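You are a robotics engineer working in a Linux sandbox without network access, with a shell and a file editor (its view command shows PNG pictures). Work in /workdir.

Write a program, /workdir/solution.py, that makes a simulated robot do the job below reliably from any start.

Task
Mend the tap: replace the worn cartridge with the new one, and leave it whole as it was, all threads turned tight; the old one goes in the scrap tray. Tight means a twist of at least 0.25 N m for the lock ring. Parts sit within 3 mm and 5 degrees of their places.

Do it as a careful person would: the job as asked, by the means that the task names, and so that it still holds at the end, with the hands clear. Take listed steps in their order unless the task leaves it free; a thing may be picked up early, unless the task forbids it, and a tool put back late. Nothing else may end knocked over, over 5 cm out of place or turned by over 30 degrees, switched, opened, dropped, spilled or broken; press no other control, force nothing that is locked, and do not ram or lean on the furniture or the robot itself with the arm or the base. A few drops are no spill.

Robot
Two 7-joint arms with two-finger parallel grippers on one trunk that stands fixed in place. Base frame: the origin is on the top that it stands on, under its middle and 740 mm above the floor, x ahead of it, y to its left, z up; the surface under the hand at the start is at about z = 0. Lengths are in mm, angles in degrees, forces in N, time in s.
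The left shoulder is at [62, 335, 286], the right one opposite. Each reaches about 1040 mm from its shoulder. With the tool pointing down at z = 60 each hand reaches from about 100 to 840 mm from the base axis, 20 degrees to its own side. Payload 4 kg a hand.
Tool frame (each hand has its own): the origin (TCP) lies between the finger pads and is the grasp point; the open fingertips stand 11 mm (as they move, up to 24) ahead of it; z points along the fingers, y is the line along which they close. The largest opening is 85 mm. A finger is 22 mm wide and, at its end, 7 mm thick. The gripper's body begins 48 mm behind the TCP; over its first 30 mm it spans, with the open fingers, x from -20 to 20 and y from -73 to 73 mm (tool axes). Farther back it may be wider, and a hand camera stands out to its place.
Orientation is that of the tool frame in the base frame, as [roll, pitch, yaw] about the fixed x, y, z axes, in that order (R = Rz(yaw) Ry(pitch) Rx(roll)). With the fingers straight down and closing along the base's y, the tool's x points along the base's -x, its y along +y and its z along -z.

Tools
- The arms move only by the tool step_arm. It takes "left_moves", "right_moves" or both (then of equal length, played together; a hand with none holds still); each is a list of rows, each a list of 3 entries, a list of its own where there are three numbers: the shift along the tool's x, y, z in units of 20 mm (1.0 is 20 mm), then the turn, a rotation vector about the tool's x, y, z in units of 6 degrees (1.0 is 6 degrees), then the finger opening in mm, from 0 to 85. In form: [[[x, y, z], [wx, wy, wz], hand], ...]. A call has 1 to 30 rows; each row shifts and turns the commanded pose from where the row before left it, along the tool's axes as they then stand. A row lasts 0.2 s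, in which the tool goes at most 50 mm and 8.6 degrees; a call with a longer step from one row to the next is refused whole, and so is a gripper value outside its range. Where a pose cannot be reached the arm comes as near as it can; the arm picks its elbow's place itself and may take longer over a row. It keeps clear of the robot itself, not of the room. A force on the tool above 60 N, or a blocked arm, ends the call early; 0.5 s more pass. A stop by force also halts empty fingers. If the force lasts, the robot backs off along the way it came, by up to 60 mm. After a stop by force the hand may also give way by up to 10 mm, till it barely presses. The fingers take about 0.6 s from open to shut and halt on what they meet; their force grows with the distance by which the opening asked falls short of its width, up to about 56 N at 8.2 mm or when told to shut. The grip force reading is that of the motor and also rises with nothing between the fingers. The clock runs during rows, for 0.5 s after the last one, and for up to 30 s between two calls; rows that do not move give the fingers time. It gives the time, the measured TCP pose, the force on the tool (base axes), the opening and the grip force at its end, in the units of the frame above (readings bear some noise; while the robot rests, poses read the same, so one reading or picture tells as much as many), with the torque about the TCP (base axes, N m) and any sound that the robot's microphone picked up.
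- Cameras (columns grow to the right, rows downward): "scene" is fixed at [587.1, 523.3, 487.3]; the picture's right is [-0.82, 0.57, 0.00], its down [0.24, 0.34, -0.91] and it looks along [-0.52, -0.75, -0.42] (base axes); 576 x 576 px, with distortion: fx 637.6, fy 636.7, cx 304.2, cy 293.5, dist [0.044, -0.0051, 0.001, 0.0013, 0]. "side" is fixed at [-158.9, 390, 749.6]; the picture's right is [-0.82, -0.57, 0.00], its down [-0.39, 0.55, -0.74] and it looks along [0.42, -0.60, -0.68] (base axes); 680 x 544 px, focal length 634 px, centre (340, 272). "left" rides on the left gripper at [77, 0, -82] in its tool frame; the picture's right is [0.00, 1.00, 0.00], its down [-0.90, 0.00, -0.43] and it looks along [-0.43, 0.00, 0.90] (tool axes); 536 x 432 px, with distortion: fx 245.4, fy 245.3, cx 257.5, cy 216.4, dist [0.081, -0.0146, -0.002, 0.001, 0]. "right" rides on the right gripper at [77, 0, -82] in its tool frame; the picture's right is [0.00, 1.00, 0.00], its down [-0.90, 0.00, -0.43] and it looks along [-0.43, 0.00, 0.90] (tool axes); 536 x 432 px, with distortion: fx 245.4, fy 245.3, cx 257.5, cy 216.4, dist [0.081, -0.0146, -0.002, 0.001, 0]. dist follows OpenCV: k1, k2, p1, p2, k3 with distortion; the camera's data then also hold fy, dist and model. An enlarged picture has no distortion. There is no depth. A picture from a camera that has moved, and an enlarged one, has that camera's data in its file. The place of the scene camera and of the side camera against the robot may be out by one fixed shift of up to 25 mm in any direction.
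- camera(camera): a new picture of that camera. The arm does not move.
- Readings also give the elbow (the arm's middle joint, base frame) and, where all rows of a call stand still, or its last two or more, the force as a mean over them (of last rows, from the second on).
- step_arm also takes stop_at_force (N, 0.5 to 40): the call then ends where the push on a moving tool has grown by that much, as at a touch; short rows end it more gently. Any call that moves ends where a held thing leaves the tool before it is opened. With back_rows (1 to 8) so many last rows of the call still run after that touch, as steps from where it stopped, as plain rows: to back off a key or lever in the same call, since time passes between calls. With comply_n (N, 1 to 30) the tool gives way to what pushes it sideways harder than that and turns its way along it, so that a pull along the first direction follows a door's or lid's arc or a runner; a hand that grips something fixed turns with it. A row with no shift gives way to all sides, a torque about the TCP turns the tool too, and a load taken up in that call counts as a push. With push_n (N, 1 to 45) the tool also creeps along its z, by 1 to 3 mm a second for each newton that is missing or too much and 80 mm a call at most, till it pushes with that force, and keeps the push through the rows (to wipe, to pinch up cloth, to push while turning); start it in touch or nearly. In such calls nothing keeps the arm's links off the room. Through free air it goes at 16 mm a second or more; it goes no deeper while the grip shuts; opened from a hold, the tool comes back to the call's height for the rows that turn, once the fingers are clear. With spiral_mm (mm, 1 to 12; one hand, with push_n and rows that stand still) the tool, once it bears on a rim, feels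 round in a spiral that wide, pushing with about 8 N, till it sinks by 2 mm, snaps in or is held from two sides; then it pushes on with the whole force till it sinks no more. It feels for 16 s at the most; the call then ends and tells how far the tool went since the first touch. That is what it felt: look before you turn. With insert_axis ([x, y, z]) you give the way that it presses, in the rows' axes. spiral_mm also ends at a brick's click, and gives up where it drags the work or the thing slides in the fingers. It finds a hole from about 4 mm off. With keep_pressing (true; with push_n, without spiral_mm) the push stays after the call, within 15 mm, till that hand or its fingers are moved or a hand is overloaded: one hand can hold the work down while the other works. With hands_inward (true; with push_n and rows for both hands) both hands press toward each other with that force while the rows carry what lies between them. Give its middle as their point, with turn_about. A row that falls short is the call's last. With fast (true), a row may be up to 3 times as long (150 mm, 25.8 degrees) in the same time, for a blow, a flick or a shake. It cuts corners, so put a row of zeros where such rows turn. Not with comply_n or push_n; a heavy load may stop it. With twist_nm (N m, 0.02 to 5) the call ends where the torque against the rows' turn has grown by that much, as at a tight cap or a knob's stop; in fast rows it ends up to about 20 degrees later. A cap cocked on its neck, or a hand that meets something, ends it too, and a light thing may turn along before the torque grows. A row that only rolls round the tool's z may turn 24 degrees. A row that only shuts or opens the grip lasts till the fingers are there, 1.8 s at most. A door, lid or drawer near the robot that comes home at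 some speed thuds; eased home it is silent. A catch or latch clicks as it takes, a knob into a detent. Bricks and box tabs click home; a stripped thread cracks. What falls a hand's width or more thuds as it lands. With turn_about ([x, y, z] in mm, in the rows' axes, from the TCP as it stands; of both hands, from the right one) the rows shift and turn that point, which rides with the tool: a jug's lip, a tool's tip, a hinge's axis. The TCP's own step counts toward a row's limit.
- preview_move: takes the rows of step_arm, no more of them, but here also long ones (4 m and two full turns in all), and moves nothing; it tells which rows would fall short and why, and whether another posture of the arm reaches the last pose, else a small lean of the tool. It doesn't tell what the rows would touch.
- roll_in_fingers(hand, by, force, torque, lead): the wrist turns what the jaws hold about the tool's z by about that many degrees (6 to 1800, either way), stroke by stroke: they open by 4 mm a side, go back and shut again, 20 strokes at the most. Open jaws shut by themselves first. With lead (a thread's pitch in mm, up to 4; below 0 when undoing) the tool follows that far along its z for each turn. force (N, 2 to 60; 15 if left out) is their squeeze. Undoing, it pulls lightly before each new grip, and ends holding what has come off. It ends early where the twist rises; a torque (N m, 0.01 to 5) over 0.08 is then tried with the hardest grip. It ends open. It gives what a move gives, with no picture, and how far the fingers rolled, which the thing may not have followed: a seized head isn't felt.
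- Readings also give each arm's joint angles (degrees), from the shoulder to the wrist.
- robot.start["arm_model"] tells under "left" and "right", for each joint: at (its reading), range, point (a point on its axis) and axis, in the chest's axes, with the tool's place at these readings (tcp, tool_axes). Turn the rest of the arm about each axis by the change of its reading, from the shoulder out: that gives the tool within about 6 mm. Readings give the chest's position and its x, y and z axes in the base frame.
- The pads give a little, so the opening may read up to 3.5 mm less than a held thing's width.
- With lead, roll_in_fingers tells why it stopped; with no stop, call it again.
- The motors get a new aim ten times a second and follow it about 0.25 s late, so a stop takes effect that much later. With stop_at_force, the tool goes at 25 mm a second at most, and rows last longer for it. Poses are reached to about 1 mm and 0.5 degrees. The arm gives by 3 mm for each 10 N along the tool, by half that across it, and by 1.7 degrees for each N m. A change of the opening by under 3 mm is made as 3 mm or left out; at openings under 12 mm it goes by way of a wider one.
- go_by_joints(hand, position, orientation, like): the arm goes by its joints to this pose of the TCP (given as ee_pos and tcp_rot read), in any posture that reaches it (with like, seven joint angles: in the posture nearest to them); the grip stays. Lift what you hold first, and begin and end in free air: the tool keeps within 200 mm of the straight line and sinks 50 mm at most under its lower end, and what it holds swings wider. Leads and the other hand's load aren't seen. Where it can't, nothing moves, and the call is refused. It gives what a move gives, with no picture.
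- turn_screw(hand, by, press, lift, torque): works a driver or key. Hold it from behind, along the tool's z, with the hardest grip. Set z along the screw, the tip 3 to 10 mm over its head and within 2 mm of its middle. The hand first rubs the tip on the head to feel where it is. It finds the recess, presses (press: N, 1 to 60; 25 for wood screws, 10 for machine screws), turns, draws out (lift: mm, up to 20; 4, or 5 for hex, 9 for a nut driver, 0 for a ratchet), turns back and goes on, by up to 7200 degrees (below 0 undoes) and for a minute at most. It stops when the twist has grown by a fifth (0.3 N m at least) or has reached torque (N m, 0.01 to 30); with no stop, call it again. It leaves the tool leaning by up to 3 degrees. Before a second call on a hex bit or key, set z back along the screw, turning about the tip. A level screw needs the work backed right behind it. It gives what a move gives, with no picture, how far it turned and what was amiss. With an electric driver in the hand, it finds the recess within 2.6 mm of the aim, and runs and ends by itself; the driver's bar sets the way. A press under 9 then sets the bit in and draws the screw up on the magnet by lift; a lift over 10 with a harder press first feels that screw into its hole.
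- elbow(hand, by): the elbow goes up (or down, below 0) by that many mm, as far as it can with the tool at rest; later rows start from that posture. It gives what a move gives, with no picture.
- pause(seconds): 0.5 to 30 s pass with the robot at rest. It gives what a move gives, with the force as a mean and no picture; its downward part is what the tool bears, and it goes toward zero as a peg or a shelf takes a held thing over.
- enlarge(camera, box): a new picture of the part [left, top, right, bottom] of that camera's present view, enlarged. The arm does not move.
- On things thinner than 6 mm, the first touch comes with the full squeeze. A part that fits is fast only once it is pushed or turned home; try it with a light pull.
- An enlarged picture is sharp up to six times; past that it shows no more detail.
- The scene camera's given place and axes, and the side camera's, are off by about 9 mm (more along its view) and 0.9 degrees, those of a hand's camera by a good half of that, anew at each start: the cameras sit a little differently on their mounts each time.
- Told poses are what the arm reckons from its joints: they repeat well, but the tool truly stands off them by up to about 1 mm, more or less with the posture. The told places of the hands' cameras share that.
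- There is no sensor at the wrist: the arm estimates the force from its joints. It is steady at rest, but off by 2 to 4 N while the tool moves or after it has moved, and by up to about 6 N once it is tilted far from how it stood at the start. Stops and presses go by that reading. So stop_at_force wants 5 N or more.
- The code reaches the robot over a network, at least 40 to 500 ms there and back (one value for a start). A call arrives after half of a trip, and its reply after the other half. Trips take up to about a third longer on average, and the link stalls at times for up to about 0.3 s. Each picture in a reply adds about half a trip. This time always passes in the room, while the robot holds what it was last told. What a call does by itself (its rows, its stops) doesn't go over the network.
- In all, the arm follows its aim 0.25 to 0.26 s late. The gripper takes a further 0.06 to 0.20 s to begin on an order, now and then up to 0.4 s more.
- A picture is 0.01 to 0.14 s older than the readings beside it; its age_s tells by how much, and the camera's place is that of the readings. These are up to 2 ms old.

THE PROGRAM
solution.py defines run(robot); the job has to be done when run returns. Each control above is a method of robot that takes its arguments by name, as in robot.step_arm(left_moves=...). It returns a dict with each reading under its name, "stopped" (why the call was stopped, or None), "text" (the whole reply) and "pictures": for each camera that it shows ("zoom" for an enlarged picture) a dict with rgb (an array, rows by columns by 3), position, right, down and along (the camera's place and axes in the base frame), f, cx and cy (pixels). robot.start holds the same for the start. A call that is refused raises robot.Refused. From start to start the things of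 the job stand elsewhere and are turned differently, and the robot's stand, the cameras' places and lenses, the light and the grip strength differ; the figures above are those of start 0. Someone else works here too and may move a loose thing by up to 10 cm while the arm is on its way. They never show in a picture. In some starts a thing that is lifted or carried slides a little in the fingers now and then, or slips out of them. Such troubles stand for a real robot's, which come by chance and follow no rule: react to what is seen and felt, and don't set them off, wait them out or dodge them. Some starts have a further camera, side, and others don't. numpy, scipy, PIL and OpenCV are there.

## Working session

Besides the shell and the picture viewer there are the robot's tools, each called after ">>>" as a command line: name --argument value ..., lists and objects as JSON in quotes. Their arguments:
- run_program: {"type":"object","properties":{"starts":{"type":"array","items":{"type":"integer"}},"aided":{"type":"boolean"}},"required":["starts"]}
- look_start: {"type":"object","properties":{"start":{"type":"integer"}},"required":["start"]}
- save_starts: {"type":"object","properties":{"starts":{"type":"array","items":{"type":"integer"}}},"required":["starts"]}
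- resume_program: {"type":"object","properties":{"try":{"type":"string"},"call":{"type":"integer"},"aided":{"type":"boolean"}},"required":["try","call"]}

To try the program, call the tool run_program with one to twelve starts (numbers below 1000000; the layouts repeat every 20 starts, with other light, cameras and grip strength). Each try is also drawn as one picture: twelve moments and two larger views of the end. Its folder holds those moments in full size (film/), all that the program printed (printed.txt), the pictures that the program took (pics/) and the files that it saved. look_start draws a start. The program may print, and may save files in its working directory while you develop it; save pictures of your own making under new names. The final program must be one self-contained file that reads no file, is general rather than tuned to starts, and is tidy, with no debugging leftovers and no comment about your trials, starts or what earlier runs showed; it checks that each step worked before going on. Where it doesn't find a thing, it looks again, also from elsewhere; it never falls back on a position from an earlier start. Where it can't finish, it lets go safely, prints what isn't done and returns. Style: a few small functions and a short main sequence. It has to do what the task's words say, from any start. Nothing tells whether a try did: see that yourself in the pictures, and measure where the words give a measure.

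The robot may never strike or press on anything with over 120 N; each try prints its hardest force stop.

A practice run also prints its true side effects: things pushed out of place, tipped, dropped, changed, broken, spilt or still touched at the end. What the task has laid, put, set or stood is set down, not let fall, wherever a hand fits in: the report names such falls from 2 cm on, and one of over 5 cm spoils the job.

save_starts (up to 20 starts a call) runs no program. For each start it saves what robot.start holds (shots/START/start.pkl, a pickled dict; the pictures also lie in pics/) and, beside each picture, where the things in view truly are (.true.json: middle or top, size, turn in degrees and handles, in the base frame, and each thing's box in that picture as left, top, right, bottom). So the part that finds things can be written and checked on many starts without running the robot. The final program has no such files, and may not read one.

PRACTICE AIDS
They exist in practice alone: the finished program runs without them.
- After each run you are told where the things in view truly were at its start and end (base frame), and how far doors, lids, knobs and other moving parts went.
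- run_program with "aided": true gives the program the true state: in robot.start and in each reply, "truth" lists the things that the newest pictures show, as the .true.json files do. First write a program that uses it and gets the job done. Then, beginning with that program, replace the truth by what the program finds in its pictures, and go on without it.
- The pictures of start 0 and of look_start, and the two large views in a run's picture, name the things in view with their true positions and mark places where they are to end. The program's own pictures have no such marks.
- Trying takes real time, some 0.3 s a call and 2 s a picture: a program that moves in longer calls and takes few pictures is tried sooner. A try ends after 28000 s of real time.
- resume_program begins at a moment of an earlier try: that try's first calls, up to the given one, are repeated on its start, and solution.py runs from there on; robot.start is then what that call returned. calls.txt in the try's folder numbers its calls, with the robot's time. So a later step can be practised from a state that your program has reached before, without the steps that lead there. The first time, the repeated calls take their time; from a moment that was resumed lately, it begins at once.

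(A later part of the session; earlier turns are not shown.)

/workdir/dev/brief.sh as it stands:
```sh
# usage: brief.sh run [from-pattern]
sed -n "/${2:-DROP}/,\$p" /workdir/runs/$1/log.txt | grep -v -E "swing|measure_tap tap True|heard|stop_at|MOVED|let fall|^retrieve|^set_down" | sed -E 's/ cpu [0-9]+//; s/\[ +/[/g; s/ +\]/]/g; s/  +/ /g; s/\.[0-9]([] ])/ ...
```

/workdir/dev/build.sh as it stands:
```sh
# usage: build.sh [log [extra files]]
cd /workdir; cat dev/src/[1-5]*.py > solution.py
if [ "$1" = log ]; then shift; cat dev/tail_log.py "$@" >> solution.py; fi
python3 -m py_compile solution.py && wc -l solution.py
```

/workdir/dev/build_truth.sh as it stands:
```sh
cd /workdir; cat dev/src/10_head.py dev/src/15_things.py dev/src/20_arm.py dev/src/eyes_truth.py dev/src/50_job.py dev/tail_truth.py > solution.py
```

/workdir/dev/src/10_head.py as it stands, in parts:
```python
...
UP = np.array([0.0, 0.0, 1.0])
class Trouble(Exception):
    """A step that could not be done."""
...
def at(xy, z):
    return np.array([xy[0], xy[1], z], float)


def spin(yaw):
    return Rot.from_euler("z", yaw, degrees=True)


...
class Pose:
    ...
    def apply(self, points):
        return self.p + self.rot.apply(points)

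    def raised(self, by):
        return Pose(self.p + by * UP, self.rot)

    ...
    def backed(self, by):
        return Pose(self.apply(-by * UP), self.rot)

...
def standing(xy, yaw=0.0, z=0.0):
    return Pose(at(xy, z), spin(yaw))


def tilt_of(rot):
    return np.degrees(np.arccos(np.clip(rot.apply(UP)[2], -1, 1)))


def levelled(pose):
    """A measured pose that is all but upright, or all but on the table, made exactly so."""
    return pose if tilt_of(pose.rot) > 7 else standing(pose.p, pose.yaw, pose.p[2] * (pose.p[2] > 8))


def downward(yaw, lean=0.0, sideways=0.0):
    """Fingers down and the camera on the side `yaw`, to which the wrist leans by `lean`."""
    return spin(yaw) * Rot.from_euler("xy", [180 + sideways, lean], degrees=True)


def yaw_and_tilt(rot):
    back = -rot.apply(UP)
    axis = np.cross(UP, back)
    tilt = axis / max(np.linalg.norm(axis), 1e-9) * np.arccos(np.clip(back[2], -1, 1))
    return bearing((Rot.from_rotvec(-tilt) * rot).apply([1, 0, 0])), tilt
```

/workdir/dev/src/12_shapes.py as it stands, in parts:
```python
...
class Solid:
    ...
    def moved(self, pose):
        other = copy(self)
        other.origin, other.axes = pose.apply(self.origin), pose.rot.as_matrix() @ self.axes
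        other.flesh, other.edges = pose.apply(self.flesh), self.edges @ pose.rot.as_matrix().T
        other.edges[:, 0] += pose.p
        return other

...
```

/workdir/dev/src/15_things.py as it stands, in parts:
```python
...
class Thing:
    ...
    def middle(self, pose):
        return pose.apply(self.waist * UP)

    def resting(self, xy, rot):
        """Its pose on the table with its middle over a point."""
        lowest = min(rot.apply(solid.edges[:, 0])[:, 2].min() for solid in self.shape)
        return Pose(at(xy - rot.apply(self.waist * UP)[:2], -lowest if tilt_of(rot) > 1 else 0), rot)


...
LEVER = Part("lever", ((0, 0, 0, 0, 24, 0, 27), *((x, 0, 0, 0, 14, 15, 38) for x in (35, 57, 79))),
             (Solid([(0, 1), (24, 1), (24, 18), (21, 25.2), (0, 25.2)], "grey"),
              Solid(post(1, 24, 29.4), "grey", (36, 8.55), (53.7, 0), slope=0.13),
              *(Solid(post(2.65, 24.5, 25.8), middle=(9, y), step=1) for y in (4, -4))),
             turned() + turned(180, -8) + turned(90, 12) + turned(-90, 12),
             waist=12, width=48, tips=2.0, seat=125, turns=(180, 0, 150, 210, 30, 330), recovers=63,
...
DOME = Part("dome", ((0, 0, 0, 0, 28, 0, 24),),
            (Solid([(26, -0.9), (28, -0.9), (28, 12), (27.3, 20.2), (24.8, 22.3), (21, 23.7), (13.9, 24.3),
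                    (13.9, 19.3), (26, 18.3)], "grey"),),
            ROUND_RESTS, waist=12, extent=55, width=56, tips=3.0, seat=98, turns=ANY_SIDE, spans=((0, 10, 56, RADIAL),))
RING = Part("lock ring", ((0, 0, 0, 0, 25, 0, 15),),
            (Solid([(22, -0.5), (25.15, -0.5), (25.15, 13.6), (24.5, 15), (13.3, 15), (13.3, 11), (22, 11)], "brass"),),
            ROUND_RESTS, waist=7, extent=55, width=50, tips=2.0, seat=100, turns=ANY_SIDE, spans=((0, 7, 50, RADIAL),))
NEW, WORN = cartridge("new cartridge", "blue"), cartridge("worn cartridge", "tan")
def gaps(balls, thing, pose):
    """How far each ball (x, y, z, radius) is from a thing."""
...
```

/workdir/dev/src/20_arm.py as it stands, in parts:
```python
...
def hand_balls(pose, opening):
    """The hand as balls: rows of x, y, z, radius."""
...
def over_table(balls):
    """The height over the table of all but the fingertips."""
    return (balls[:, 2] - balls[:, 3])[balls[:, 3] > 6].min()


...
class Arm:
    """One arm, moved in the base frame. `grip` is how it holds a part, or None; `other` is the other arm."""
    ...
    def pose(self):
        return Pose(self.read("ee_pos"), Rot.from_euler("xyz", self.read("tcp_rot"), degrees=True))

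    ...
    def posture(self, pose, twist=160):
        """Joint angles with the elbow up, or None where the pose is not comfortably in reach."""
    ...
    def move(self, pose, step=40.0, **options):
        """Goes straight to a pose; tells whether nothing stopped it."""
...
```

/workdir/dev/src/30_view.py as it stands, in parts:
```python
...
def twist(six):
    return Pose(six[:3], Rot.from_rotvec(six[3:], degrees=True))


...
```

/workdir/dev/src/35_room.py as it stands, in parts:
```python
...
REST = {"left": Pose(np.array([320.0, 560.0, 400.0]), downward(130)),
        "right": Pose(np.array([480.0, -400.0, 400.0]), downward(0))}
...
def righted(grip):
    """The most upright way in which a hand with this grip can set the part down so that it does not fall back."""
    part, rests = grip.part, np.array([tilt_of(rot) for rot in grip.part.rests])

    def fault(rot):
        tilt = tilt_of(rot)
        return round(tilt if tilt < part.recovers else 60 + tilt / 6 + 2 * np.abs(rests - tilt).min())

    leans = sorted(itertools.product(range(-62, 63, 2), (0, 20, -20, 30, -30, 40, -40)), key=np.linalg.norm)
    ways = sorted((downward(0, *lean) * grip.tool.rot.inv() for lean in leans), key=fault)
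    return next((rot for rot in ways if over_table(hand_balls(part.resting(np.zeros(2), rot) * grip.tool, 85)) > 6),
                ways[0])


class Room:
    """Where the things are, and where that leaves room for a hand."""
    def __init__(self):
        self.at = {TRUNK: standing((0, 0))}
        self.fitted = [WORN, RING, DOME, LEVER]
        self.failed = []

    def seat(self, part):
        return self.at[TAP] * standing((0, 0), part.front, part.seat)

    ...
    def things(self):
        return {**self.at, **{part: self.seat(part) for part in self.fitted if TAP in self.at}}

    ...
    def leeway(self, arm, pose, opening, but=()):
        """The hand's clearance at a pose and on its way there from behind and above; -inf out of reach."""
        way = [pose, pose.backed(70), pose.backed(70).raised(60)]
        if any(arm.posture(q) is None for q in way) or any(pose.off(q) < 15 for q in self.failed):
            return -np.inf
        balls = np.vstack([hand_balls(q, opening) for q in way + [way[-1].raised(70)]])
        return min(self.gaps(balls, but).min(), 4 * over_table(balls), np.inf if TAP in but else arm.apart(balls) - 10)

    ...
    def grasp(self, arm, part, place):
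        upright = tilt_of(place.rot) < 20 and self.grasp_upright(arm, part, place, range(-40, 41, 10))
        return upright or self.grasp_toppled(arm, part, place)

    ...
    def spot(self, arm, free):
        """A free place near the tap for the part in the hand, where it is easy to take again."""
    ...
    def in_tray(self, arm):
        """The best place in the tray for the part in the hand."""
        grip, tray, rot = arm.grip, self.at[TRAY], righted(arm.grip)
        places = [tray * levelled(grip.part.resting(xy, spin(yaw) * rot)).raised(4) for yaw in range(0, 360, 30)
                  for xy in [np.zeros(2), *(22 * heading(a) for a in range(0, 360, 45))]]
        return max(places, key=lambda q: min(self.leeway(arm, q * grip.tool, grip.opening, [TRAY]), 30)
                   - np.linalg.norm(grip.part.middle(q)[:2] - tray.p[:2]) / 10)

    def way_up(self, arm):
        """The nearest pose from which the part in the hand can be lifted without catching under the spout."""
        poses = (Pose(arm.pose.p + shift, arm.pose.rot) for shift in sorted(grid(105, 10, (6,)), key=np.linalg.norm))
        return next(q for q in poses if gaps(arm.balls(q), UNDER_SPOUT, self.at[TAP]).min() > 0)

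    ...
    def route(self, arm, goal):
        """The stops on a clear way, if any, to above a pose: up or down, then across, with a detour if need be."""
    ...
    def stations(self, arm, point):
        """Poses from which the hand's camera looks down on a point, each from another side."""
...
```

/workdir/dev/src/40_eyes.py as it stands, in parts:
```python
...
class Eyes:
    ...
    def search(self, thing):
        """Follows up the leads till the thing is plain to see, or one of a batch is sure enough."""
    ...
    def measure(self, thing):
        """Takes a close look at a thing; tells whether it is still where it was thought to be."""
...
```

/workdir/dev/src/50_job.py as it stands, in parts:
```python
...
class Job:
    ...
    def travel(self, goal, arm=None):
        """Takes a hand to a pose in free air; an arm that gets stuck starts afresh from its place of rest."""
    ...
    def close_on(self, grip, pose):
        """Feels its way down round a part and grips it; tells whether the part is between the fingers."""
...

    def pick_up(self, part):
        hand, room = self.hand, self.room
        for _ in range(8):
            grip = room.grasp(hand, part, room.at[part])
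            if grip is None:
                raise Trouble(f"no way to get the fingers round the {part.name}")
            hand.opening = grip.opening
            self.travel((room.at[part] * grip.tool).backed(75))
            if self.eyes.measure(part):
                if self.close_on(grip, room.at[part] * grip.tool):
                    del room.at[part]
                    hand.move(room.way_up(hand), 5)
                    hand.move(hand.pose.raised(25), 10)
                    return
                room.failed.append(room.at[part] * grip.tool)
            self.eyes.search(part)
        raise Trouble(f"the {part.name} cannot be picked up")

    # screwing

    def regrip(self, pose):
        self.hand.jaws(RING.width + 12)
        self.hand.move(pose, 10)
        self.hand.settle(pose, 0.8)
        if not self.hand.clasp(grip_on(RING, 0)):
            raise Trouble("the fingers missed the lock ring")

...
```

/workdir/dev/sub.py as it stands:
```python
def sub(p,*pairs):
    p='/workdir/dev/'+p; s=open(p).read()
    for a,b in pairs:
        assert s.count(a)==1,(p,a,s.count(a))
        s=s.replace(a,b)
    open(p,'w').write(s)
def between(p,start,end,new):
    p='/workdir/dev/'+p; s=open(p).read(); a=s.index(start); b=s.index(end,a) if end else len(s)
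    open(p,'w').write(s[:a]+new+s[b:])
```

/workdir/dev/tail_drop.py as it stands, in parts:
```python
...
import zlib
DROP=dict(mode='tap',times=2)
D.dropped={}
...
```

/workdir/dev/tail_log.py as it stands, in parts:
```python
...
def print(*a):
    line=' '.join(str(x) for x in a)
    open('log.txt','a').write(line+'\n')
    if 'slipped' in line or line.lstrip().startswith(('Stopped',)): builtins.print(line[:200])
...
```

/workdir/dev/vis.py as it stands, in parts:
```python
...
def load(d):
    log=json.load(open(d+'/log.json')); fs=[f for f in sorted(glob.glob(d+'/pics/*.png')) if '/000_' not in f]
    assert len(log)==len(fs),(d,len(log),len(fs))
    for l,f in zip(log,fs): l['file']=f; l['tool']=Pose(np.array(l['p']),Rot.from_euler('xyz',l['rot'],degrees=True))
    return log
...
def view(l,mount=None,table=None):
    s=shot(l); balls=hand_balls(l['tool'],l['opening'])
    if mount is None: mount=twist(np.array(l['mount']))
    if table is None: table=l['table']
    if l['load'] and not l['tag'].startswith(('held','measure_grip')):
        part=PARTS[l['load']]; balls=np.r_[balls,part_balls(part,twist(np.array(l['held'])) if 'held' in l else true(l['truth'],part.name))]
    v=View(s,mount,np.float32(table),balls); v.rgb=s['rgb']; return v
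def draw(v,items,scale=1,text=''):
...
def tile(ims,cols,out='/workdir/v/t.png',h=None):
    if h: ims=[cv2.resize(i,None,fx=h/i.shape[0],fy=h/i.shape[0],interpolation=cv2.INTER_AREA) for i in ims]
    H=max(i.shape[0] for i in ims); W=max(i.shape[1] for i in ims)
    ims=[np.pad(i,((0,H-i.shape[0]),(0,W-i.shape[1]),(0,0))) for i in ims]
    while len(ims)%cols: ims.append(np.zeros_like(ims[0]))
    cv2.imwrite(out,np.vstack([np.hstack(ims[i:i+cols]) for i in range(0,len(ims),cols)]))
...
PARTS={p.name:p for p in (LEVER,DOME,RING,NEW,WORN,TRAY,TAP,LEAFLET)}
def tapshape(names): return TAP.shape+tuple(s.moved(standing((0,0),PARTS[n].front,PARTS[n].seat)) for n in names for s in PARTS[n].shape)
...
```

```bash
cd /workdir; export OMP_NUM_THREADS=1 OPENBLAS_NUM_THREADS=1; cat > v/e7.py <<'E'
import sys; sys.path.insert(0,'/workdir/dev')
from vis import *
seed=int(sys.argv[1]); N=int(sys.argv[2]); rng=np.random.default_rng(seed)
class L: reading={}
def arm(side,pose,other=None,grip=None):
    a=Arm(L,side); a.other=other; a.grip=grip
    j=a.posture(pose,180) or [0]*7
    L.reading.update({f'{side}_ee_pos':pose.p,f'{side}_tcp_rot':pose.rot.as_euler('xyz',degrees=True),f'{side}_joint angles':j,f'{side}_opening':85,f'{side}_elbow':a.shoulder+[0,0,400]}); return a
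left=arm('left',REST['left'])
logs=[json.load(open(r+'/log.json')) for r in sorted(glob.glob('/workdir/runs/025_*'))]
def go(room,a,goal,notes):
    if not room.route(a,goal):
        notes.append('viaREST'); g,o=a.grip,a.opening; a=arm('right',REST['right'],left,g); a.opening=o
        if not room.route(a,goal): raise Trouble('no route')
    b=arm('right',goal,left,a.grip); b.opening=a.opening; return b
for k in range(N):
    log=logs[rng.integers(len(logs))]; cands=[l for l in log if l['load'] and 'new cartridge' in l['at'] or l['load']=='new cartridge' or l['load'] and 'worn cartridge' in l['at']]
    l=cands[rng.integers(len(cands))]; part=PARTS[l['load']]
    room=Room(); room.at.update({PARTS[n]:twist(np.array(v)) for n,v in l['at'].items() if n in PARTS}); room.fitted=[PARTS[n] for n in l['fitted'] if n!=part.name]; room.at.pop(part,None)
    while True:
        rot=part.rests[rng.integers(len(part.rests))] if part not in(DOME,RING) else part.rests[rng.integers(3)]
        place=part.resting(np.array(l['p'][:2])+rng.normal(0,70,2),spin(rng.uniform(0,360))*rot)
        pts=np.vstack([s.moved(place).edges[::8,0] for s in part.shape])
        if room.gaps(np.c_[pts,np.zeros(len(pts))]).min()>0.5: break
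    first=place; notes=[]; t0=time.time(); a=arm('right',REST['right'],left); out='TOO MANY'
    near=min(((round(gaps(np.c_[pts,np.zeros(len(pts))],t,q).min()),t.name) for t,q in room.things().items()))
    try:
        for stage in range(6):
            room.at[part]=place; st=list(room.stations(a,part.middle(place)))
            if len(st)<2: raise Trouble(f'{len(st)} stations')
            a=go(room,a,st[1],notes)
            g=room.grasp(a,part,place)
            if g is None: raise Trouble('no grasp')
            p=place*g.tool; a.opening=g.opening; notes.append(f'[t{tilt_of(place.rot):.0f} w{g.width} l{180-tilt_of(p.rot):.0f} lw{room.leeway(a,p,g.opening,[part]):.0f}]')
            a=go(room,a,p.backed(75),notes); del room.at[part]; a=arm('right',p,left,g); up=room.way_up(a); a=arm('right',up.raised(25),left,g)
            if np.linalg.norm(up.p-p.p)>7: notes.append(f'out{np.linalg.norm(up.p-p.p):.0f}')
            if part is WORN and g.width==10: a=go(room,a,(room.in_tray(a)*g.tool).raised(75),notes); out='ok'; break
            if g.direct and part is not WORN: a=go(room,a,(room.seat(part)*g.tool).raised(100),notes) if part is not RING else a; out='ok'; break
            new=room.spot(a,lambda b:True); q=new*g.tool; a=go(room,a,q.raised(45),notes)
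            a=arm('right',q.backed(75),left); a.opening=g.opening
            if tilt_of(new.rot)>part.recovers: place=part.resting(part.middle(new)[:2],min((spin(y)*r for r in part.rests[::1] for y in (0,7)),key=lambda r:(r.inv()*new.rot).magnitude() if part not in(DOME,RING) else np.linalg.norm(r.apply(UP)-new.rot.apply(UP))))
            else: place=standing(new.p,yaw_and_tilt(new.rot*downward(0))[0])
    except Trouble as e: out='FAIL '+str(e)
    print(out,part.name,part.middle(first).round(),'near',near,*notes,f'{time.time()-t0:.0f}s',flush=True)
E
(timeout 560 python3 v/e7.py 1 70 > v/a.txt 2>&1 &); timeout 560 python3 v/e7.py 2 70 > v/b.txt 2>&1; sleep 5; cat v/a.txt v/b.txt | wc -l; cat v/a.txt v/b.txt | grep -v "^ok"; cat v/a.txt v/b.txt | grep "^ok" | head -50
```

```text
121
FAIL no free place for the dome dome [ 395. -347.   12.] near (29, 'lever') [t180 w56 l47 lw24] [t90 w56 l41 lw33] 22s
FAIL no route worn cartridge [352. 294.  20.] near (8, 'scrap tray') viaREST 1s
FAIL no free place for the new cartridge new cartridge [ 419. -144.   20.] near (8, 'leaflet') [t90 w36 l34 lw3] 6s
FAIL no free place for the lock ring lock ring [ 177. -150.    8.] near (1, 'tap') [t180 w50 l12 lw6] [t180 w50 l47 lw16] [t90 w50 l41 lw16] 26s
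ok lock ring [300. 144.   7.] near (20, 'scrap tray') [t0 w50 l20 lw13] out12 [t0 w50 l0 lw29] 0s
ok lever [ 185. -189.   28.] near (40, 'tap') [t90 w25 l23 lw31] [t0 w48 l0 lw49] 1s
ok dome [ 218. -250.   12.] near (2, 'tap') [t180 w56 l61 lw24] [t90 w56 l13 lw63] [t0 w56 l0 lw67] 6s
ok worn cartridge [322. 129.  20.] near (10, 'tap') [t90 w36 l22 lw8] out21 [t90 w36 l48 lw26] [t0 w10 l0 lw75] 8s
ok lever [ 298. -217.   16.] near (118, 'new cartridge') [t172 w48 l68 lw49] [t0 w48 l0 lw78] 9s
ok lever [ 317. -504.   16.] near (233, 'trunk') [t172 w48 l46 lw37] [t0 w48 l0 lw110] 8s
ok lever [ 83. -92.  16.] near (12, 'tap') [t172 w48 l25 lw17] [t172 w48 l60 lw75] [t0 w48 l0 lw110] 11s
ok dome [143.   2.  28.] near (29, 'tap') [t90 w56 l20 lw14] [t0 w56 l0 lw85] 1s
ok new cartridge [198.  96.  30.] near (21, 'tap') [t0 w10 l0 lw22] 0s
ok dome [333. 108.  12.] near (4, 'scrap tray') [t180 w56 l26 lw14] [t90 w56 l41 lw16] [t0 w56 l0 lw21] 8s
ok lever [ 401. -518.   12.] near (151, 'leaflet') [t0 w48 l0 lw110] 0s
ok dome [ 291. -421.   12.] near (152, 'leaflet') [t0 w56 l10 lw124] 0s
ok dome [ 297. -507.   12.] near (207, 'leaflet') [t180 w56 l47 lw24] [t90 w56 l62 lw35] [t0 w56 l0 lw119] 12s
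ok dome [ 443. -444.   12.] near (68, 'leaflet') [t0 w56 l0 lw73] 0s
ok worn cartridge [188. 303.  20.] near (5, 'scrap tray') [t90 w70 l6 lw19] [t90 w36 l48 lw35] [t0 w10 l0 lw75] 7s
ok lock ring [ 220. -201.    7.] near (6, 'lever') [t0 w50 l20 lw0] [t0 w50 l0 lw26] 0s
ok dome [287.  15.  28.] near (10, 'tap') [t90 w56 l1 lw0] out12 [t0 w56 l0 lw38] 2s
ok dome [ 310. -446.   12.] near (152, 'leaflet') [t180 w56 l47 lw94] [t90 w56 l48 lw133] [t0 w56 l0 lw119] 12s
ok lock ring [192.   1.   7.] near (19, 'tap') [t0 w50 l0 lw12] 0s
ok lock ring [302. -14.  25.] near (3, 'tap') [t90 w50 l36 lw2] [t90 w50 l48 lw21] [t0 w50 l0 lw60] 6s
ok lever [ 561. -398.   28.] near (58, 'leaflet') [t90 w25 l2 lw24] [t0 w48 l0 lw63] 2s
ok worn cartridge [275.  86.  20.] near (8, 'tap') [t90 w36 l27 lw11] out31 [t0 w10 l0 lw65] 1s
ok lever [ 427. -649.   12.] near (269, 'new cartridge') [t0 w48 l0 lw110] 0s
ok new cartridge [397. 141.  20.] near (19, 'leaflet') [t90 w36 l41 lw6] [t0 w10 l0 lw75] 2s
ok worn cartridge [188. 215.  30.] near (10, 'scrap tray') [t0 w10 l0 lw29] 0s
ok dome [201. -34.  12.] near (7, 'tap') [t0 w56 l0 lw13] 0s
ok dome [ 347. -469.   12.] near (146, 'leaflet') [t0 w56 l0 lw115] 0s
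ok lever [ 318. -299.   28.] near (43, 'leaflet') [t90 w25 l2 lw71] [t0 w48 l0 lw32] 1s
ok dome [ 327. -474.   28.] near (160, 'leaflet') [t90 w56 l48 lw59] [t0 w56 l0 lw119] 2s
ok lock ring [187. -76.  25.] near (42, 'tap') [t90 w50 l20 lw16] [t0 w50 l0 lw24] 2s
ok dome [77. 96. 28.] near (38, 'trunk') [t90 w56 l16 lw16] [t0 w56 l0 lw84] 2s
ok lever [ 297. -325.   28.] near (110, 'leaflet') [t90 w25 l40 lw79] [t0 w48 l0 lw67] 2s
ok lock ring [268. -85.   8.] near (1, 'tap') [t180 w50 l33 lw13] [t90 w50 l48 lw19] [t0 w50 l0 lw59] 9s
ok new cartridge [ 388. -158.   20.] near (26, 'tap') [t90 w36 l25 lw15] [t0 w10 l0 lw75] 3s
ok lever [ 129. -114.   12.] near (69, 'trunk') [t0 w48 l10 lw27] 0s
ok lock ring [ 308. -122.    8.] near (24, 'tap') [t180 w50 l47 lw14] [t90 w50 l20 lw45] [t0 w50 l0 lw37] 9s
ok lever [289.  17.  28.] near (16, 'scrap tray') [t90 w6 l12 lw33] [t0 w48 l0 lw110] 1s
ok dome [ 154. -205.   12.] near (15, 'tap') [t180 w56 l61 lw13] [t90 w56 l48 lw55] [t0 w56 l0 lw80] 7s
ok lever [ 300. -130.   16.] near (32, 'tap') [t172 w48 l62 lw16] [t0 w48 l0 lw44] 7s
ok dome [433.  59.  12.] near (61, 'tap') [t180 w56 l47 lw22] [t90 w56 l48 lw16] [t0 w56 l0 lw18] 13s
ok new cartridge [209.  51.  20.] near (6, 'tap') [t90 w36 l31 lw7] [t0 w10 l0 lw79] 2s
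ok lever [ 217. -195.   12.] near (46, 'tap') [t0 w48 l20 lw30] 0s
ok lever [154. -58.  28.] near (18, 'tap') [t90 w25 l2 lw-2] [t0 w48 l0 lw109] 1s
ok lock ring [321. -98.  25.] near (19, 'tap') [t90 w50 l27 lw17] [t0 w50 l0 lw59] 1s
ok new cartridge [393. -71.  30.] near (32, 'tap') [t0 w10 l0 lw22] 0s
ok lever [ 327. -367.   16.] near (86, 'leaflet') [t172 w48 l62 lw72] [t0 w48 l0 lw71] 6s
ok lock ring [ 341. -558.    8.] near (65, 'dome') [t180 w50 l47 lw27] [t90 w50 l41 lw53] [t0 w50 l0 lw45] 13s
ok lock ring [405.   4.  25.] near (37, 'tap') [t90 w50 l20 lw17] [t0 w50 l0 lw37] 1s
ok lock ring [ 460. -477.   25.] near (63, 'lever') [t90 w50 l34 lw60] [t0 w50 l0 lw60] 1s
ok worn cartridge [300. 121.  30.] near (8, 'scrap tray') [t0 w10 l0 lw28] 0s
```

```bash
cd /workdir; export OMP_NUM_THREADS=1 OPENBLAS_NUM_THREADS=1; grep -n FAIL v/a.txt v/b.txt | cut -c1-60; sed -i 's/    except Trouble as e: out=.FAIL .+str(e)/    except Trouble as e:\n        out="FAIL "+str(e)\n        if a.grip and "free" in out:\n            g=a.grip; r=righted(g); q=levelled(part.resting(np.zeros(2),r))*g.tool; print("  righted",tilt_of(r),"lean",180-tilt_of(q.rot),"slant",slant_of(q.rot),"camera z",q.rot.apply([1,0,0])[2],"over",over_table(hand_balls(q,g.opening)),over_table(hand_balls(q,85)),"tool",g.tool.p,g.tool.rot.as_euler("xyz",degrees=True))/' v/e7.py
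sed -i 's/^    first=place; notes/    if len(sys.argv)>3 and str(k+1) not in sys.argv[3:]: continue\n    first=place; notes/' v/e7.py
python3 v/e7.py 1 70 $(grep -n "no free" v/a.txt | cut -d: -f1) 0;  python3 v/e7.py 2 70 $(grep -n "no free" v/b.txt | cut -d: -f1) 0
```

```text
v/a.txt:7:FAIL no free place for the dome dome [ 395. -347. 
v/a.txt:38:FAIL no route worn cartridge [352. 294.  20.] nea
v/b.txt:51:FAIL no free place for the new cartridge new cart
v/b.txt:58:FAIL no free place for the lock ring lock ring [ 
  righted 4.999999999999992 lean 48.99999999999997 slant 1.4259339495290012e-16 camera z -0.7547095802227721 over -5.830797262178809 -5.830797262178809 tool [-0.    7.2  16.94] [180.  49.  90.]
FAIL no free place for the dome dome [ 395. -347.   12.] near (29, 'lever') [t180 w56 l47 lw24] [t90 w56 l41 lw33] 23s
  righted 5.9999999999999645 lean 56.0 slant 1.0113525119763206e-16 camera z -0.8290375725550418 over -6.032756618162182 -6.032756618162182 tool [-9.53  0.   31.67] [180.  56. 180.]
FAIL no free place for the new cartridge new cartridge [ 419. -144.   20.] near (8, 'leaflet') [t90 w36 l34 lw3] 6s
  righted 6.9999999999999725 lean 49.0 slant 5.051299772221536e-17 camera z -0.7547095802227719 over -8.071836640922607 -8.071836640922607 tool [ 0.    8.08 14.7 ] [180.  49.  90.]
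FAIL no free place for the lock ring lock ring [ 177. -150.    8.] near (1, 'tap') [t180 w50 l12 lw6] [t180 w50 l47 lw16] [t90 w50 l41 lw16] 28s
```

```bash
cd /workdir; export OMP_NUM_THREADS=1 OPENBLAS_NUM_THREADS=1; cat > /tmp/ed.py <<'E'
import sys; sys.path.insert(0,'/workdir/dev')
from sub import *
sub('src/35_room.py',
('''    leans = sorted(''','''    def clear(rot):
        return over_table(hand_balls(levelled(part.resting(np.zeros(2), rot)) * grip.tool, 85)) > 6

    leans = sorted('''),
('''    return next((rot for rot in ways if over_table(hand_balls(part.resting(np.zeros(2), rot) * grip.tool, 85)) > 6),
                ways[0])''','''    return next(filter(clear, ways), downward(0) * grip.tool.rot.inv())'''))
E
python3 /tmp/ed.py; (timeout 560 python3 v/e7.py 3 90 > v/a.txt 2>&1 &); timeout 560 python3 v/e7.py 2 90 > v/b.txt 2>&1; sleep 5; cat v/a.txt v/b.txt | wc -l; cat v/a.txt v/b.txt | grep -v "^ok"; cat v/a.txt v/b.txt | grep -E "viaREST|lw-|w6 |w19 " | head -30
```

```text
164
FAIL no grasp lock ring [347. 148.  25.] near (7, 'tap') 0s
FAIL no route dome [ 130. -221.   12.] near (26, 'tap') [t180 w56 l61 lw12] viaREST 5s
ok new cartridge [ 207. -205.   20.] near (6, 'tap') [t90 w70 l20 lw-6] [t90 w36 l48 lw21] [t0 w10 l0 lw80] 5s
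ok lock ring [ 147. -140.   25.] near (11, 'tap') [t90 w50 l15 lw-3] [t0 w50 l0 lw57] 1s
FAIL no route dome [ 130. -221.   12.] near (26, 'tap') [t180 w56 l61 lw12] viaREST 5s
ok worn cartridge [211. 107.  20.] near (8, 'scrap tray') [t90 w36 l48 lw-6] [t0 w10 l0 lw66] 3s
ok lever [110. -98.  28.] near (3, 'tap') [t90 w25 l2 lw-4] [t0 w48 l0 lw24] 0s
```

```bash
cd /workdir; cat > /tmp/ed.py <<'E'
import sys; sys.path.insert(0,'/workdir/dev')
from sub import *
sub('src/35_room.py',('self.failed = []','self.tried = []'),('for q in self.failed)','for q in self.tried)'))
between('src/50_job.py','    def pick_up(self, part):','    # screwing','''    def pick_up(self, part):
        """Lifts a loose part, with another grip each time that one fails."""
        hand, room = self.hand, self.room
        for _ in range(8):
            grip = room.grasp(hand, part, room.at[part])
            if grip is None:
                break
            hand.opening = grip.opening
            room.tried.append(room.at[part] * grip.tool)
            with suppress(Trouble):
                self.travel(room.tried[-1].backed(75))
                if self.eyes.measure(part) and self.close_on(grip, room.at[part] * grip.tool):
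                    del room.at[part], room.tried[:]
                    hand.move(room.way_up(hand), 5)
                    hand.move(hand.pose.raised(25), 10)
                    return
            self.eyes.search(part)
        raise Trouble(f"the {part.name} cannot be picked up")

''')
sub('tail_drop.py',("DROP=dict(mode='tap',times=2)","DROP=dict(mode='table',times=1)"))
E
python3 /tmp/ed.py; bash dev/build.sh log dev/tail_drop.py
```

```text
1595 solution.py
```

>>> run_program --starts '[2,7,10,13]' --aided true

```text
start 2: the program ran to its end; ended at 1885 s after 1018 calls; force stops 0; side effects: faucet worn was dropped, not set down; faucet ring was dropped, not set down; faucet lever was dropped, not set down; picture: runs/028_start2/film.png
truly, at the start (base frame, mm): new cartridge middle [7.0, -183.0, 36.0], turned -43.0 degrees; dome cover middle [190.0, -50.0, 110.0], turned -90.0 degrees; tap lever middle [190.0, -16.0, 144.0], turned -90.0 degrees; faucet scrap top [170.0, 195.0, 4.0], turned -90.0 degrees; leaflet middle [487.0, -97.0, 133.0], turned -78.0 degrees; small enamel tin middle [600.0, -570.0, 36.0], turned -77.0 degrees
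truly, at the end (base frame, mm): new cartridge middle [191.0, -53.0, 105.0], turned -90.0 degrees; lock ring middle [189.0, -53.0, 107.0], turned 87.0 degrees; dome cover middle [189.0, -53.0, 110.0], turned 91.0 degrees; tap lever middle [190.0, -19.0, 144.0], turned -92.0 degrees; worn cartridge middle [170.0, 194.0, 40.0], turned -90.0 degrees; faucet scrap top [170.0, 195.0, 4.0], turned -90.0 degrees; tap body middle [189.0, -25.0, 55.0], turned -90.0 degrees; leaflet middle [488.0, -97.0, 133.0], turned -79.0 degrees; scrap tray middle [170.0, 195.0, 15.0], turned -90.0 degrees

start 7: the program ran to its end; ended at 1728 s after 993 calls; force stops 0; side effects: faucet lever was dropped, not set down; faucet ring was dropped, not set down; faucet worn was dropped, not set down; picture: runs/028_start7/film.png
truly, at the start (base frame, mm): new cartridge middle [165.0, -271.0, 36.0], turned -163.0 degrees; dome cover middle [290.0, -150.0, 110.0], turned -90.0 degrees; tap lever middle [290.0, -116.0, 144.0], turned -90.0 degrees; faucet scrap top [270.0, 95.0, 4.0], turned -90.0 degrees; leaflet middle [561.0, -145.0, 133.0], turned -81.0 degrees; tap body middle [290.0, -122.0, 55.0], turned -90.0 degrees; scrap tray middle [270.0, 95.0, 15.0], turned -90.0 degrees
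truly, at the end (base frame, mm): new cartridge middle [292.0, -151.0, 106.0], turned -91.0 degrees; dome cover middle [290.0, -151.0, 110.0], turned -142.0 degrees; tap lever middle [415.0, -611.0, 18.0], turned -144.0 degrees; worn cartridge middle [271.0, 96.0, 40.0], turned 0.0 degrees; faucet scrap top [270.0, 95.0, 4.0], turned -90.0 degrees; small enamel tin middle [700.0, -670.0, 36.0], turned -77.0 degrees
the lever slipped out of the fingers
Stopped: the lever cannot be set down. Not done: fit the lever

start 10: the program ran to its end; ended at 1136 s after 479 calls; force stops 0; side effects: faucet dome on the floor; picture: runs/028_start10/film.png
truly, at the start (base frame, mm): new cartridge middle [78.0, -175.0, 36.0], turned 115.0 degrees; dome cover middle [240.0, -100.0, 110.0], turned -90.0 degrees; tap lever middle [240.0, -66.0, 144.0], turned -90.0 degrees; faucet scrap top [220.0, 145.0, 4.0], turned -90.0 degrees; leaflet middle [508.0, -186.0, 133.0], turned -93.0 degrees; tap body middle [240.0, -72.0, 55.0], turned -90.0 degrees
truly, at the end (base frame, mm): 
Stopped: the dome cannot be found. Not done: park the dome, park the lock ring, scrap the worn cartridge, fit the new cartridge, fit the lock ring, fit the dome, fit the lever

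start 13: the program ran to its end; ended at 2624 s after 1471 calls; force stops 0; side effects: faucet ring was dropped, not set down; faucet lever was dropped, not set down; faucet worn was dropped, not set down; faucet cartridge was dropped, not set down; picture: runs/028_start13/film.png
truly, at the start (base frame, mm): new cartridge middle [175.0, -78.0, 36.0], turned 125.0 degrees; dome cover middle [290.0, 50.0, 110.0], turned -90.0 degrees; tap lever middle [290.0, 84.0, 144.0], turned -90.0 degrees; faucet scrap top [270.0, 295.0, 4.0], turned -90.0 degrees; leaflet middle [562.0, 160.0, 133.0], turned -105.0 degrees; scrap tray middle [270.0, 295.0, 15.0], turned -90.0 degrees; tap body middle [290.0, 78.0, 55.0], turned -90.0 degrees
truly, at the end (base frame, mm): new cartridge middle [289.0, 47.0, 105.0], turned -90.0 degrees; dome cover middle [287.0, 47.0, 110.0], turned 88.0 degrees; tap lever middle [468.0, -194.0, 18.0], turned -110.0 degrees; worn cartridge middle [271.0, 294.0, 40.0], turned -89.0 degrees; faucet scrap top [270.0, 295.0, 4.0], turned -90.0 degrees; tap body middle [288.0, 75.0, 55.0], turned -91.0 degrees; small enamel tin middle [700.0, -470.0, 36.0], turned -77.0 degrees
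Stopped: the tap cannot be found. Not done: fit the lever
```

```bash
cd /workdir; bash dev/brief.sh 028_start7 | tail -50
```

```text
 LANDED lock ring [420.0, -540.0, 8] rel [-389 -128 8] yaw -117 tilt 0 leads [415 -525 20] [555 -305 20] [375 -465 20] [455 -555 20] [395 -335 20] pic 93
 inspect lock ring at [415 -525 20] 0.92 226 [421 -539 0 90 0] err [1 0 0 27] pic 96
pick_up 1225 call 699 lock ring
 grasp lock ring width 50 turn 0 lean 0 world lean 0 direct True leeway 51 righted 0
 measure lock ring True 0.93 [421 -539 0 91 0] err [1 0 0 28] pic 98
fit 1240 call 710
 grip lock ring 0.81 [308 -159 199 152 0] err [0 0 -0 27] slid [-0 0 0] pic 101
 1345 {'twist_nm': 0.35} [290 -150 122] -25 [-4 -0 5] -0.4
pick_up 1349 call 759 dome
 grasp dome width 56 turn 180 lean 42 world lean 49 direct False leeway 36 righted 0
 measure dome True 0.58 [339 -477 28 -0 90] TRUE [337.0, -465.0, 29] -176 tilt 90 pic 102
fit 1368 call 771
park 1368 call 771
 grip dome 0.51 [339 -460 45 90 0] err [0 0 -0 132] slid [-0 -0 -0] pic 103
 measure dome True 0.84 [340 -457 0 90 0] err [0 0 0 132] pic 104
 LANDED dome [340.0, -458.0, 12] rel [-308 -47 12] yaw 138 tilt 0 leads [345 -455 20] [395 -335 20] [555 -325 20] [355 -405 20] [305 -425 20] pic 105
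 inspect dome at [345 -455 20] 0.92 211 [341 -457 0 89 0] err [1 0 0 131] pic 108
pick_up 1428 call 809 dome
 grasp dome width 56 turn 0 lean 0 world lean 0 direct True leeway 66 righted 0
 measure dome True 0.98 [341 -457 0 89 0] err [1 0 0 131] pic 110
 DROP dome from [431 -182 177 90] rel tap [-33 -139 177]
 LANDED dome [408.0, -183.0, 12] rel [-33 -116 12] yaw 134 tilt 0 leads [415 -185 20] [555 -275 20] [395 -335 20] [415 -135 20] [291 -150 125] pic 111
 inspect dome at [415 -185 20] 0.91 211 [409 -181 -0 0 0] err [1 1 -0 46] pic 114
pick_up 1497 call 856 dome
 grasp dome width 56 turn 60 lean 0 world lean 0 direct True leeway 15 righted 0
 measure dome True 0.96 [409 -182 0 0 0] err [1 0 0 46] pic 116
fit 1511 call 865
 grip dome 0.73 [309 -160 201 90 0] err [0 0 -0 51] slid [-1 1 -2] pic 119
press 1527 call 876 dome [291 -150 120 150]
pick_up 1539 call 887 lever
 grasp lever width 48 turn 180 lean 0 world lean 0 direct True leeway 75 righted 0
 measure lever True 0.86 [363 -358 0 86 0] err [1 -0 0 1] pic 120
 !! 1562 [362 -359 162] ['stopped in row 4 (right hand): the held thing left the tool; the commanded pose is now the measured one']
the lever slipped out of the fingers
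 LANDED lever [477.0, -322.0, 12] rel [-172 -185 12] yaw -92 tilt 174 leads [465 -345 20] [465 -295 20] [555 -275 20] [291 -150 125] [515 -335 20] pic 121
 inspect lever at [465 -345 20] 0.81 177 [477 -357 26 88 171] TRUE [477.0, -322.0, 12] -92 tilt 174 pic 124
pick_up 1610 call 928 lever
 grasp lever width 48 turn -135 lean 119 world lean 65 direct False leeway 12 righted 57
 measure lever True 0 [478 -356 26 87 171] TRUE [477.0, -322.0, 12] -92 tilt 174 pic 126
fit 1631 call 937
park 1631 call 937
 grip lever 0.28 [340 -331 100 43 56] TRUE [357.0, -300.0, 86] -135 tilt 57 slid [0 0 0] pic 127
 grip lever 0.25 [334 -432 101 10 56] TRUE [367.0, -412.0, 89] -165 tilt 51 slid [0 0 0] pic 128
 grip lever 0.22 [336 -527 99 14 57] TRUE [367.0, -512.0, 90] -165 tilt 50 slid [0 0 0] pic 129
Stopped: the lever cannot be set down Not done: fit the lever
withdraw 1668 call 961
park 1671 call 962
 grip lever 0.24 [227 -536 101 -61 57] TRUE [254.0, -563.0, 89] 120 tilt 51 slid [0 0 0] pic 130
 grip lever 0.25 [495 -551 101 13 57] TRUE [527.0, -532.0, 89] -165 tilt 51 slid [0 0 0] pic 131
 grip lever 0.25 [388 -608 102 -16 57] TRUE [427.0, -607.0, 90] 165 tilt 50 slid [0 0 0] pic 132
```

```bash
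cd /workdir; bash dev/brief.sh 028_start13 | tail -42; echo; bash dev/brief.sh 028_start10 "DROP dome" | head -14
```

```text
 grasp lever width 48 turn -30 lean 112 world lean 62 direct False leeway 62 righted 62
 measure lever True 0.69 [173 -121 26 -95 173] TRUE [174.0, -160.0, 12] 86 tilt 174 pic 147
fit 1987 call 1131
park 1987 call 1131
 grip lever 0.63 [270 -126 69 20 61] TRUE [278.0, -111.0, 103] -160 tilt 63 slid [-1 -0 -2] pic 148
 measure lever False 0.23 [264 -118 20 23 62] TRUE [302.0, -116.0, 50] -159 tilt 40 pic 149
 LANDED lever [328.0, -92.0, 18] rel [-137 -43 18] yaw -155 tilt 0 leads [305 -105 20] [355 -85 20] [545 -285 20] [25 -515 20] [286 46 125] pic 150
 inspect lever at [305 -105 20] 0.88 300 [295 -107 1 24 0] err [-2 -1 1 -0] pic 153
 LANDED lever [328.0, -92.0, 18] rel [-137 -43 18] yaw -155 tilt 0 leads [305 -105 20] [355 -85 20] [286 46 125] [35 -515 20] [545 -285 20] pic 155
 inspect lever at [305 -105 20] 0.85 279 [295 -107 1 26 0] err [-2 -1 1 1] pic 158
pick_up 2091 call 1197 lever
 grasp lever width 48 turn 0 lean 0 world lean 0 direct True leeway 31 righted 0
 measure lever True 0.69 [296 -107 0 25 0] err [-1 -1 0 -0] pic 160
fit 2111 call 1210
 measure_tap tap False 0.08 [285 45 0 89 0] err [-1 -1 0 0] pic 161
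 measure_tap tap False 0.04 [285 45 0 89 0] err [-1 -1 0 0] pic 163
 sweep tap [507 -52]/0:0.47 [279 204]/0:0.29 [497 85]/0:0.27 pic 166
 inspect tap at [506 -52 15] 0.14 -137 [509 -18 0 -17 0] err [221 -65 0 -106] pic 166
 inspect tap at [279 204 15] 0.27 -11 [285 239 0 -78 0] err [-2 192 0 -167] pic 168
 inspect tap at [496 84 15] 0.22 -141 [500 77 0 101 0] err [212 30 0 12] pic 170
 sweep tap [466 100]/0:0.29 [515 211]/0:0.32 [273 256]/0:0.25 pic 173
 inspect tap at [466 100 15] 0 -143 [500 117 0 -56 0] err [212 70 0 -145] pic 173
 inspect tap at [515 210 15] 0.16 -157 [521 195 0 -111 0] err [233 148 0 159] pic 175
 inspect tap at [272 256 15] 0.24 -53 [261 286 0 177 0] err [-25 239 0 88] pic 177
 sweep tap [283 48]/0:0.68 [475 -413]/0:0.38 [462 -1]/0:0.21 pic 180
 inspect tap at [283 47 15] 0 0 [285 55 0 -90 0] err [-2 8 0 -179] pic 180
 inspect tap at [475 -412 15] 0.02 -19 [503 -396 0 53 0] err [216 -443 0 -35] pic 182
 inspect tap at [462 -1 15] 0.24 -20 [491 26 0 163 0] err [203 -20 0 74] pic 184
 sweep tap [540 314]/0:0.37 [581 104]/0:0.31 [180 -223]/0:0.29 pic 187
 inspect tap at [539 313 15] 0.29 -28 [571 289 0 -91 0] err [283 242 0 179] pic 187
 inspect tap at [581 104 15] 0.17 -106 [585 134 0 5 0] err [298 87 0 -83] pic 189
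 inspect tap at [180 -222 15] 0.13 -51 [146 -247 0 -76 0] err [-141 -294 0 -165] pic 191
 sweep tap [285 45]/0:0.64 [248 236]/0:0.26 [469 102]/0:0.24 pic 194
 inspect tap at [285 45 15] 0.07 -21 [298 54 0 -78 0] err [10 7 0 -167] pic 194
 inspect tap at [248 235 15] 0.26 -65 [267 271 0 90 0] err [-20 224 0 1] pic 196
 inspect tap at [469 101 15] 0.13 -162 [503 107 0 17 0] err [215 60 0 -71] pic 198
Stopped: the tap cannot be found Not done: fit the lever
withdraw 2584 call 1449
park 2591 call 1450
 grip lever 0.35 [259 -120 40 148 0] TRUE [234.0, -97.0, 43] -43 tilt 28 slid [0 0 0] pic 200
 grip lever 0.44 [360 -179 40 86 0] TRUE [368.0, -145.0, 46] -103 tilt 24 slid [0 0 0] pic 201
 grip lever 0.33 [461 -219 41 87 0] TRUE [468.0, -186.0, 45] -103 tilt 24 slid [0 0 0] pic 202

 DROP dome from [239 -283 187 89] rel tap [-183 -1 187]
 LANDED dome [-263.0, 707.0, -727] rel [804 505 -727] yaw 100 tilt 177 leads [275 -245 20] [239 -100 125] [225 -235 20] [275 -105 20] [185 -35 20] pic 24
 inspect dome at [275 -245 20] 0.49 26 [255 -262 9 111 165] TRUE [-263.0, 707.0, -727] 100 tilt 177 pic 27
 inspect dome at [238 -100 125] 0.51 66 [237 -100 90 -7 11] TRUE [-263.0, 707.0, -727] 100 tilt 177 pic 30
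 inspect dome at [225 -235 20] 0.53 33 [254 -263 6 -178 169] TRUE [-263.0, 707.0, -727] 100 tilt 177 pic 33
 inspect dome at [275 -105 20] 0.48 50 [293 -73 12 170 81] TRUE [-263.0, 707.0, -727] 100 tilt 177 pic 36
 inspect dome at [185 -35 20] 0 -3 [194 -50 43 178 107] TRUE [-263.0, 707.0, -727] 100 tilt 177 pic 39
 sweep dome [252 -262]/90:0.74 [447 -386]/90:0.67 [515 -372]/90:0.52 pic 43
 inspect dome at [252 -261 28] 0.53 25 [254 -264 0 176 18] TRUE [-263.0, 707.0, -727] 100 tilt 177 pic 43
 inspect dome at [447 -385 28] 0.38 -12 [410 -349 13 -179 109] TRUE [-263.0, 707.0, -727] 100 tilt 177 pic 46
 inspect dome at [514 -371 28] 0.27 -59 [503 -376 41 -5 78] TRUE [-263.0, 707.0, -727] 100 tilt 177 pic 49
 sweep dome [213 -283]/90:0.49 [216 -161]/90:0.52 [90 -175]/90:0.53 pic 53
 inspect dome at [213 -282 28] 0.52 10 [250 -264 -0 177 11] TRUE [-263.0, 707.0, -727] 100 tilt 177 pic 53
 inspect dome at [216 -161 28] 0.37 -18 [188 -142 22 176 107] TRUE [-263.0, 707.0, -727] 100 tilt 177 pic 56
```

```bash
cd /workdir; export OMP_NUM_THREADS=1 OPENBLAS_NUM_THREADS=1; cat > v/e6.py <<'E'
import sys; sys.path.insert(0,'/workdir/dev')
from vis import *
log=load('/workdir/runs/028_start13'); ims=[]
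for i in (160,161,162,163,180,200):
    l=log[i]; v=view(l); items=[(tapshape(l['fitted']),twist(np.array(l['at']['tap'])))]
    if l['load']: items.append((LEVER.shape,twist(np.array(l['held']))))
    ims.append(draw(v,items,1,str(i))); print(l['tool'].p,l['rot'],l['truth']['tap lever'])
tile(ims,3,h=400)
E
python3 v/e6.py
```

```text
[ 293.9 -106.2   98.3] [-179.6, 0.0, 26.5] {'name': 'tap lever', 'centre': [328.0, -92.0, 18.0], 'size': [115.0, 48.0, 37.0], 'yaw': -155.0, 'tilt': 0, 'foot_top_z': [0.0, 37.0]}
[286.4  25.2 222.8] [-180.0, 0.2, 89.0] {'name': 'tap lever', 'centre': [287.0, 60.0, 219.0], 'size': [115.0, 48.0, 37.0], 'yaw': -91.0, 'tilt': 0, 'foot_top_z': [200.0, 238.0]}
[286.4  25.2 222.8] [-180.0, 0.2, 89.0] {'name': 'tap lever', 'centre': [287.0, 61.0, 219.0], 'size': [115.0, 48.0, 37.0], 'yaw': -91.0, 'tilt': 0, 'foot_top_z': [200.0, 238.0]}
[286.6  25.7 239. ] [179.9, 0.1, 89.4] {'name': 'tap lever', 'centre': [287.0, 61.0, 235.0], 'size': [115.0, 48.0, 37.0], 'yaw': -91.0, 'tilt': 1, 'foot_top_z': [216.0, 254.0]}
[317.6  27.4 299.5] [179.9, 0.1, -30.7] {'name': 'tap lever', 'centre': [345.0, 6.0, 291.0], 'size': [115.0, 48.0, 37.0], 'yaw': 140.0, 'tilt': 7, 'foot_top_z': [265.0, 317.0]}
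[ 259.3 -120.1   67.7] [180.0, 0.2, 149.3] {'name': 'tap lever', 'centre': [234.0, -97.0, 43.0], 'size': [115.0, 48.0, 37.0], 'yaw': -43.0, 'tilt': 28, 'foot_top_z': [-2.0, 87.0]}
```

View /workdir/v/t.png

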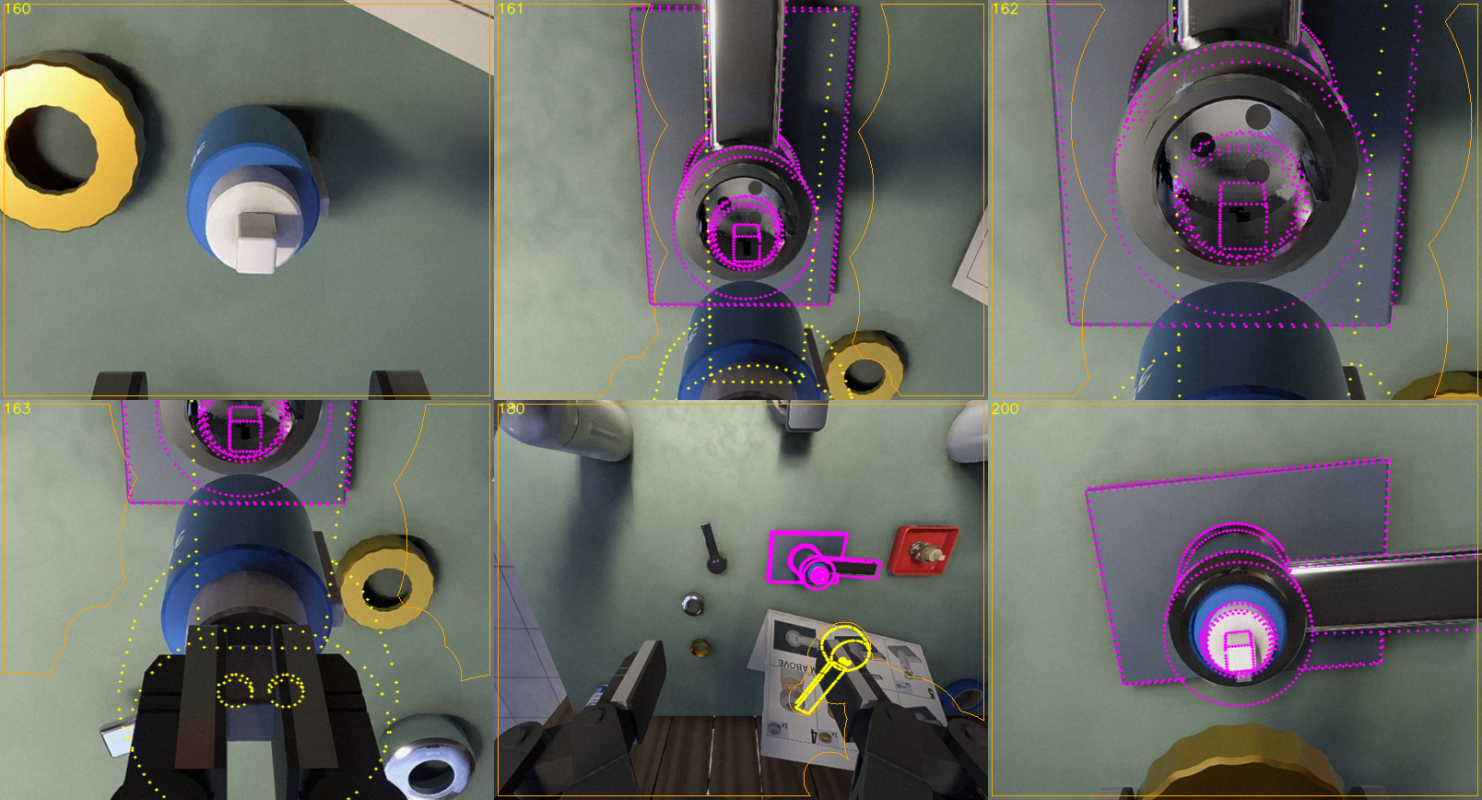

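```bash
cd /workdir; export OMP_NUM_THREADS=1 OPENBLAS_NUM_THREADS=1; sed -i "s|sorted(glob.glob(d+'/pics/\*.png'))|sorted(glob.glob(d+'/pics/*.png'),key=lambda f:int(os.path.basename(f).split('_')[0]))|" dev/vis.py; python3 v/e6.py >/dev/null
```

```text
(no output)
```

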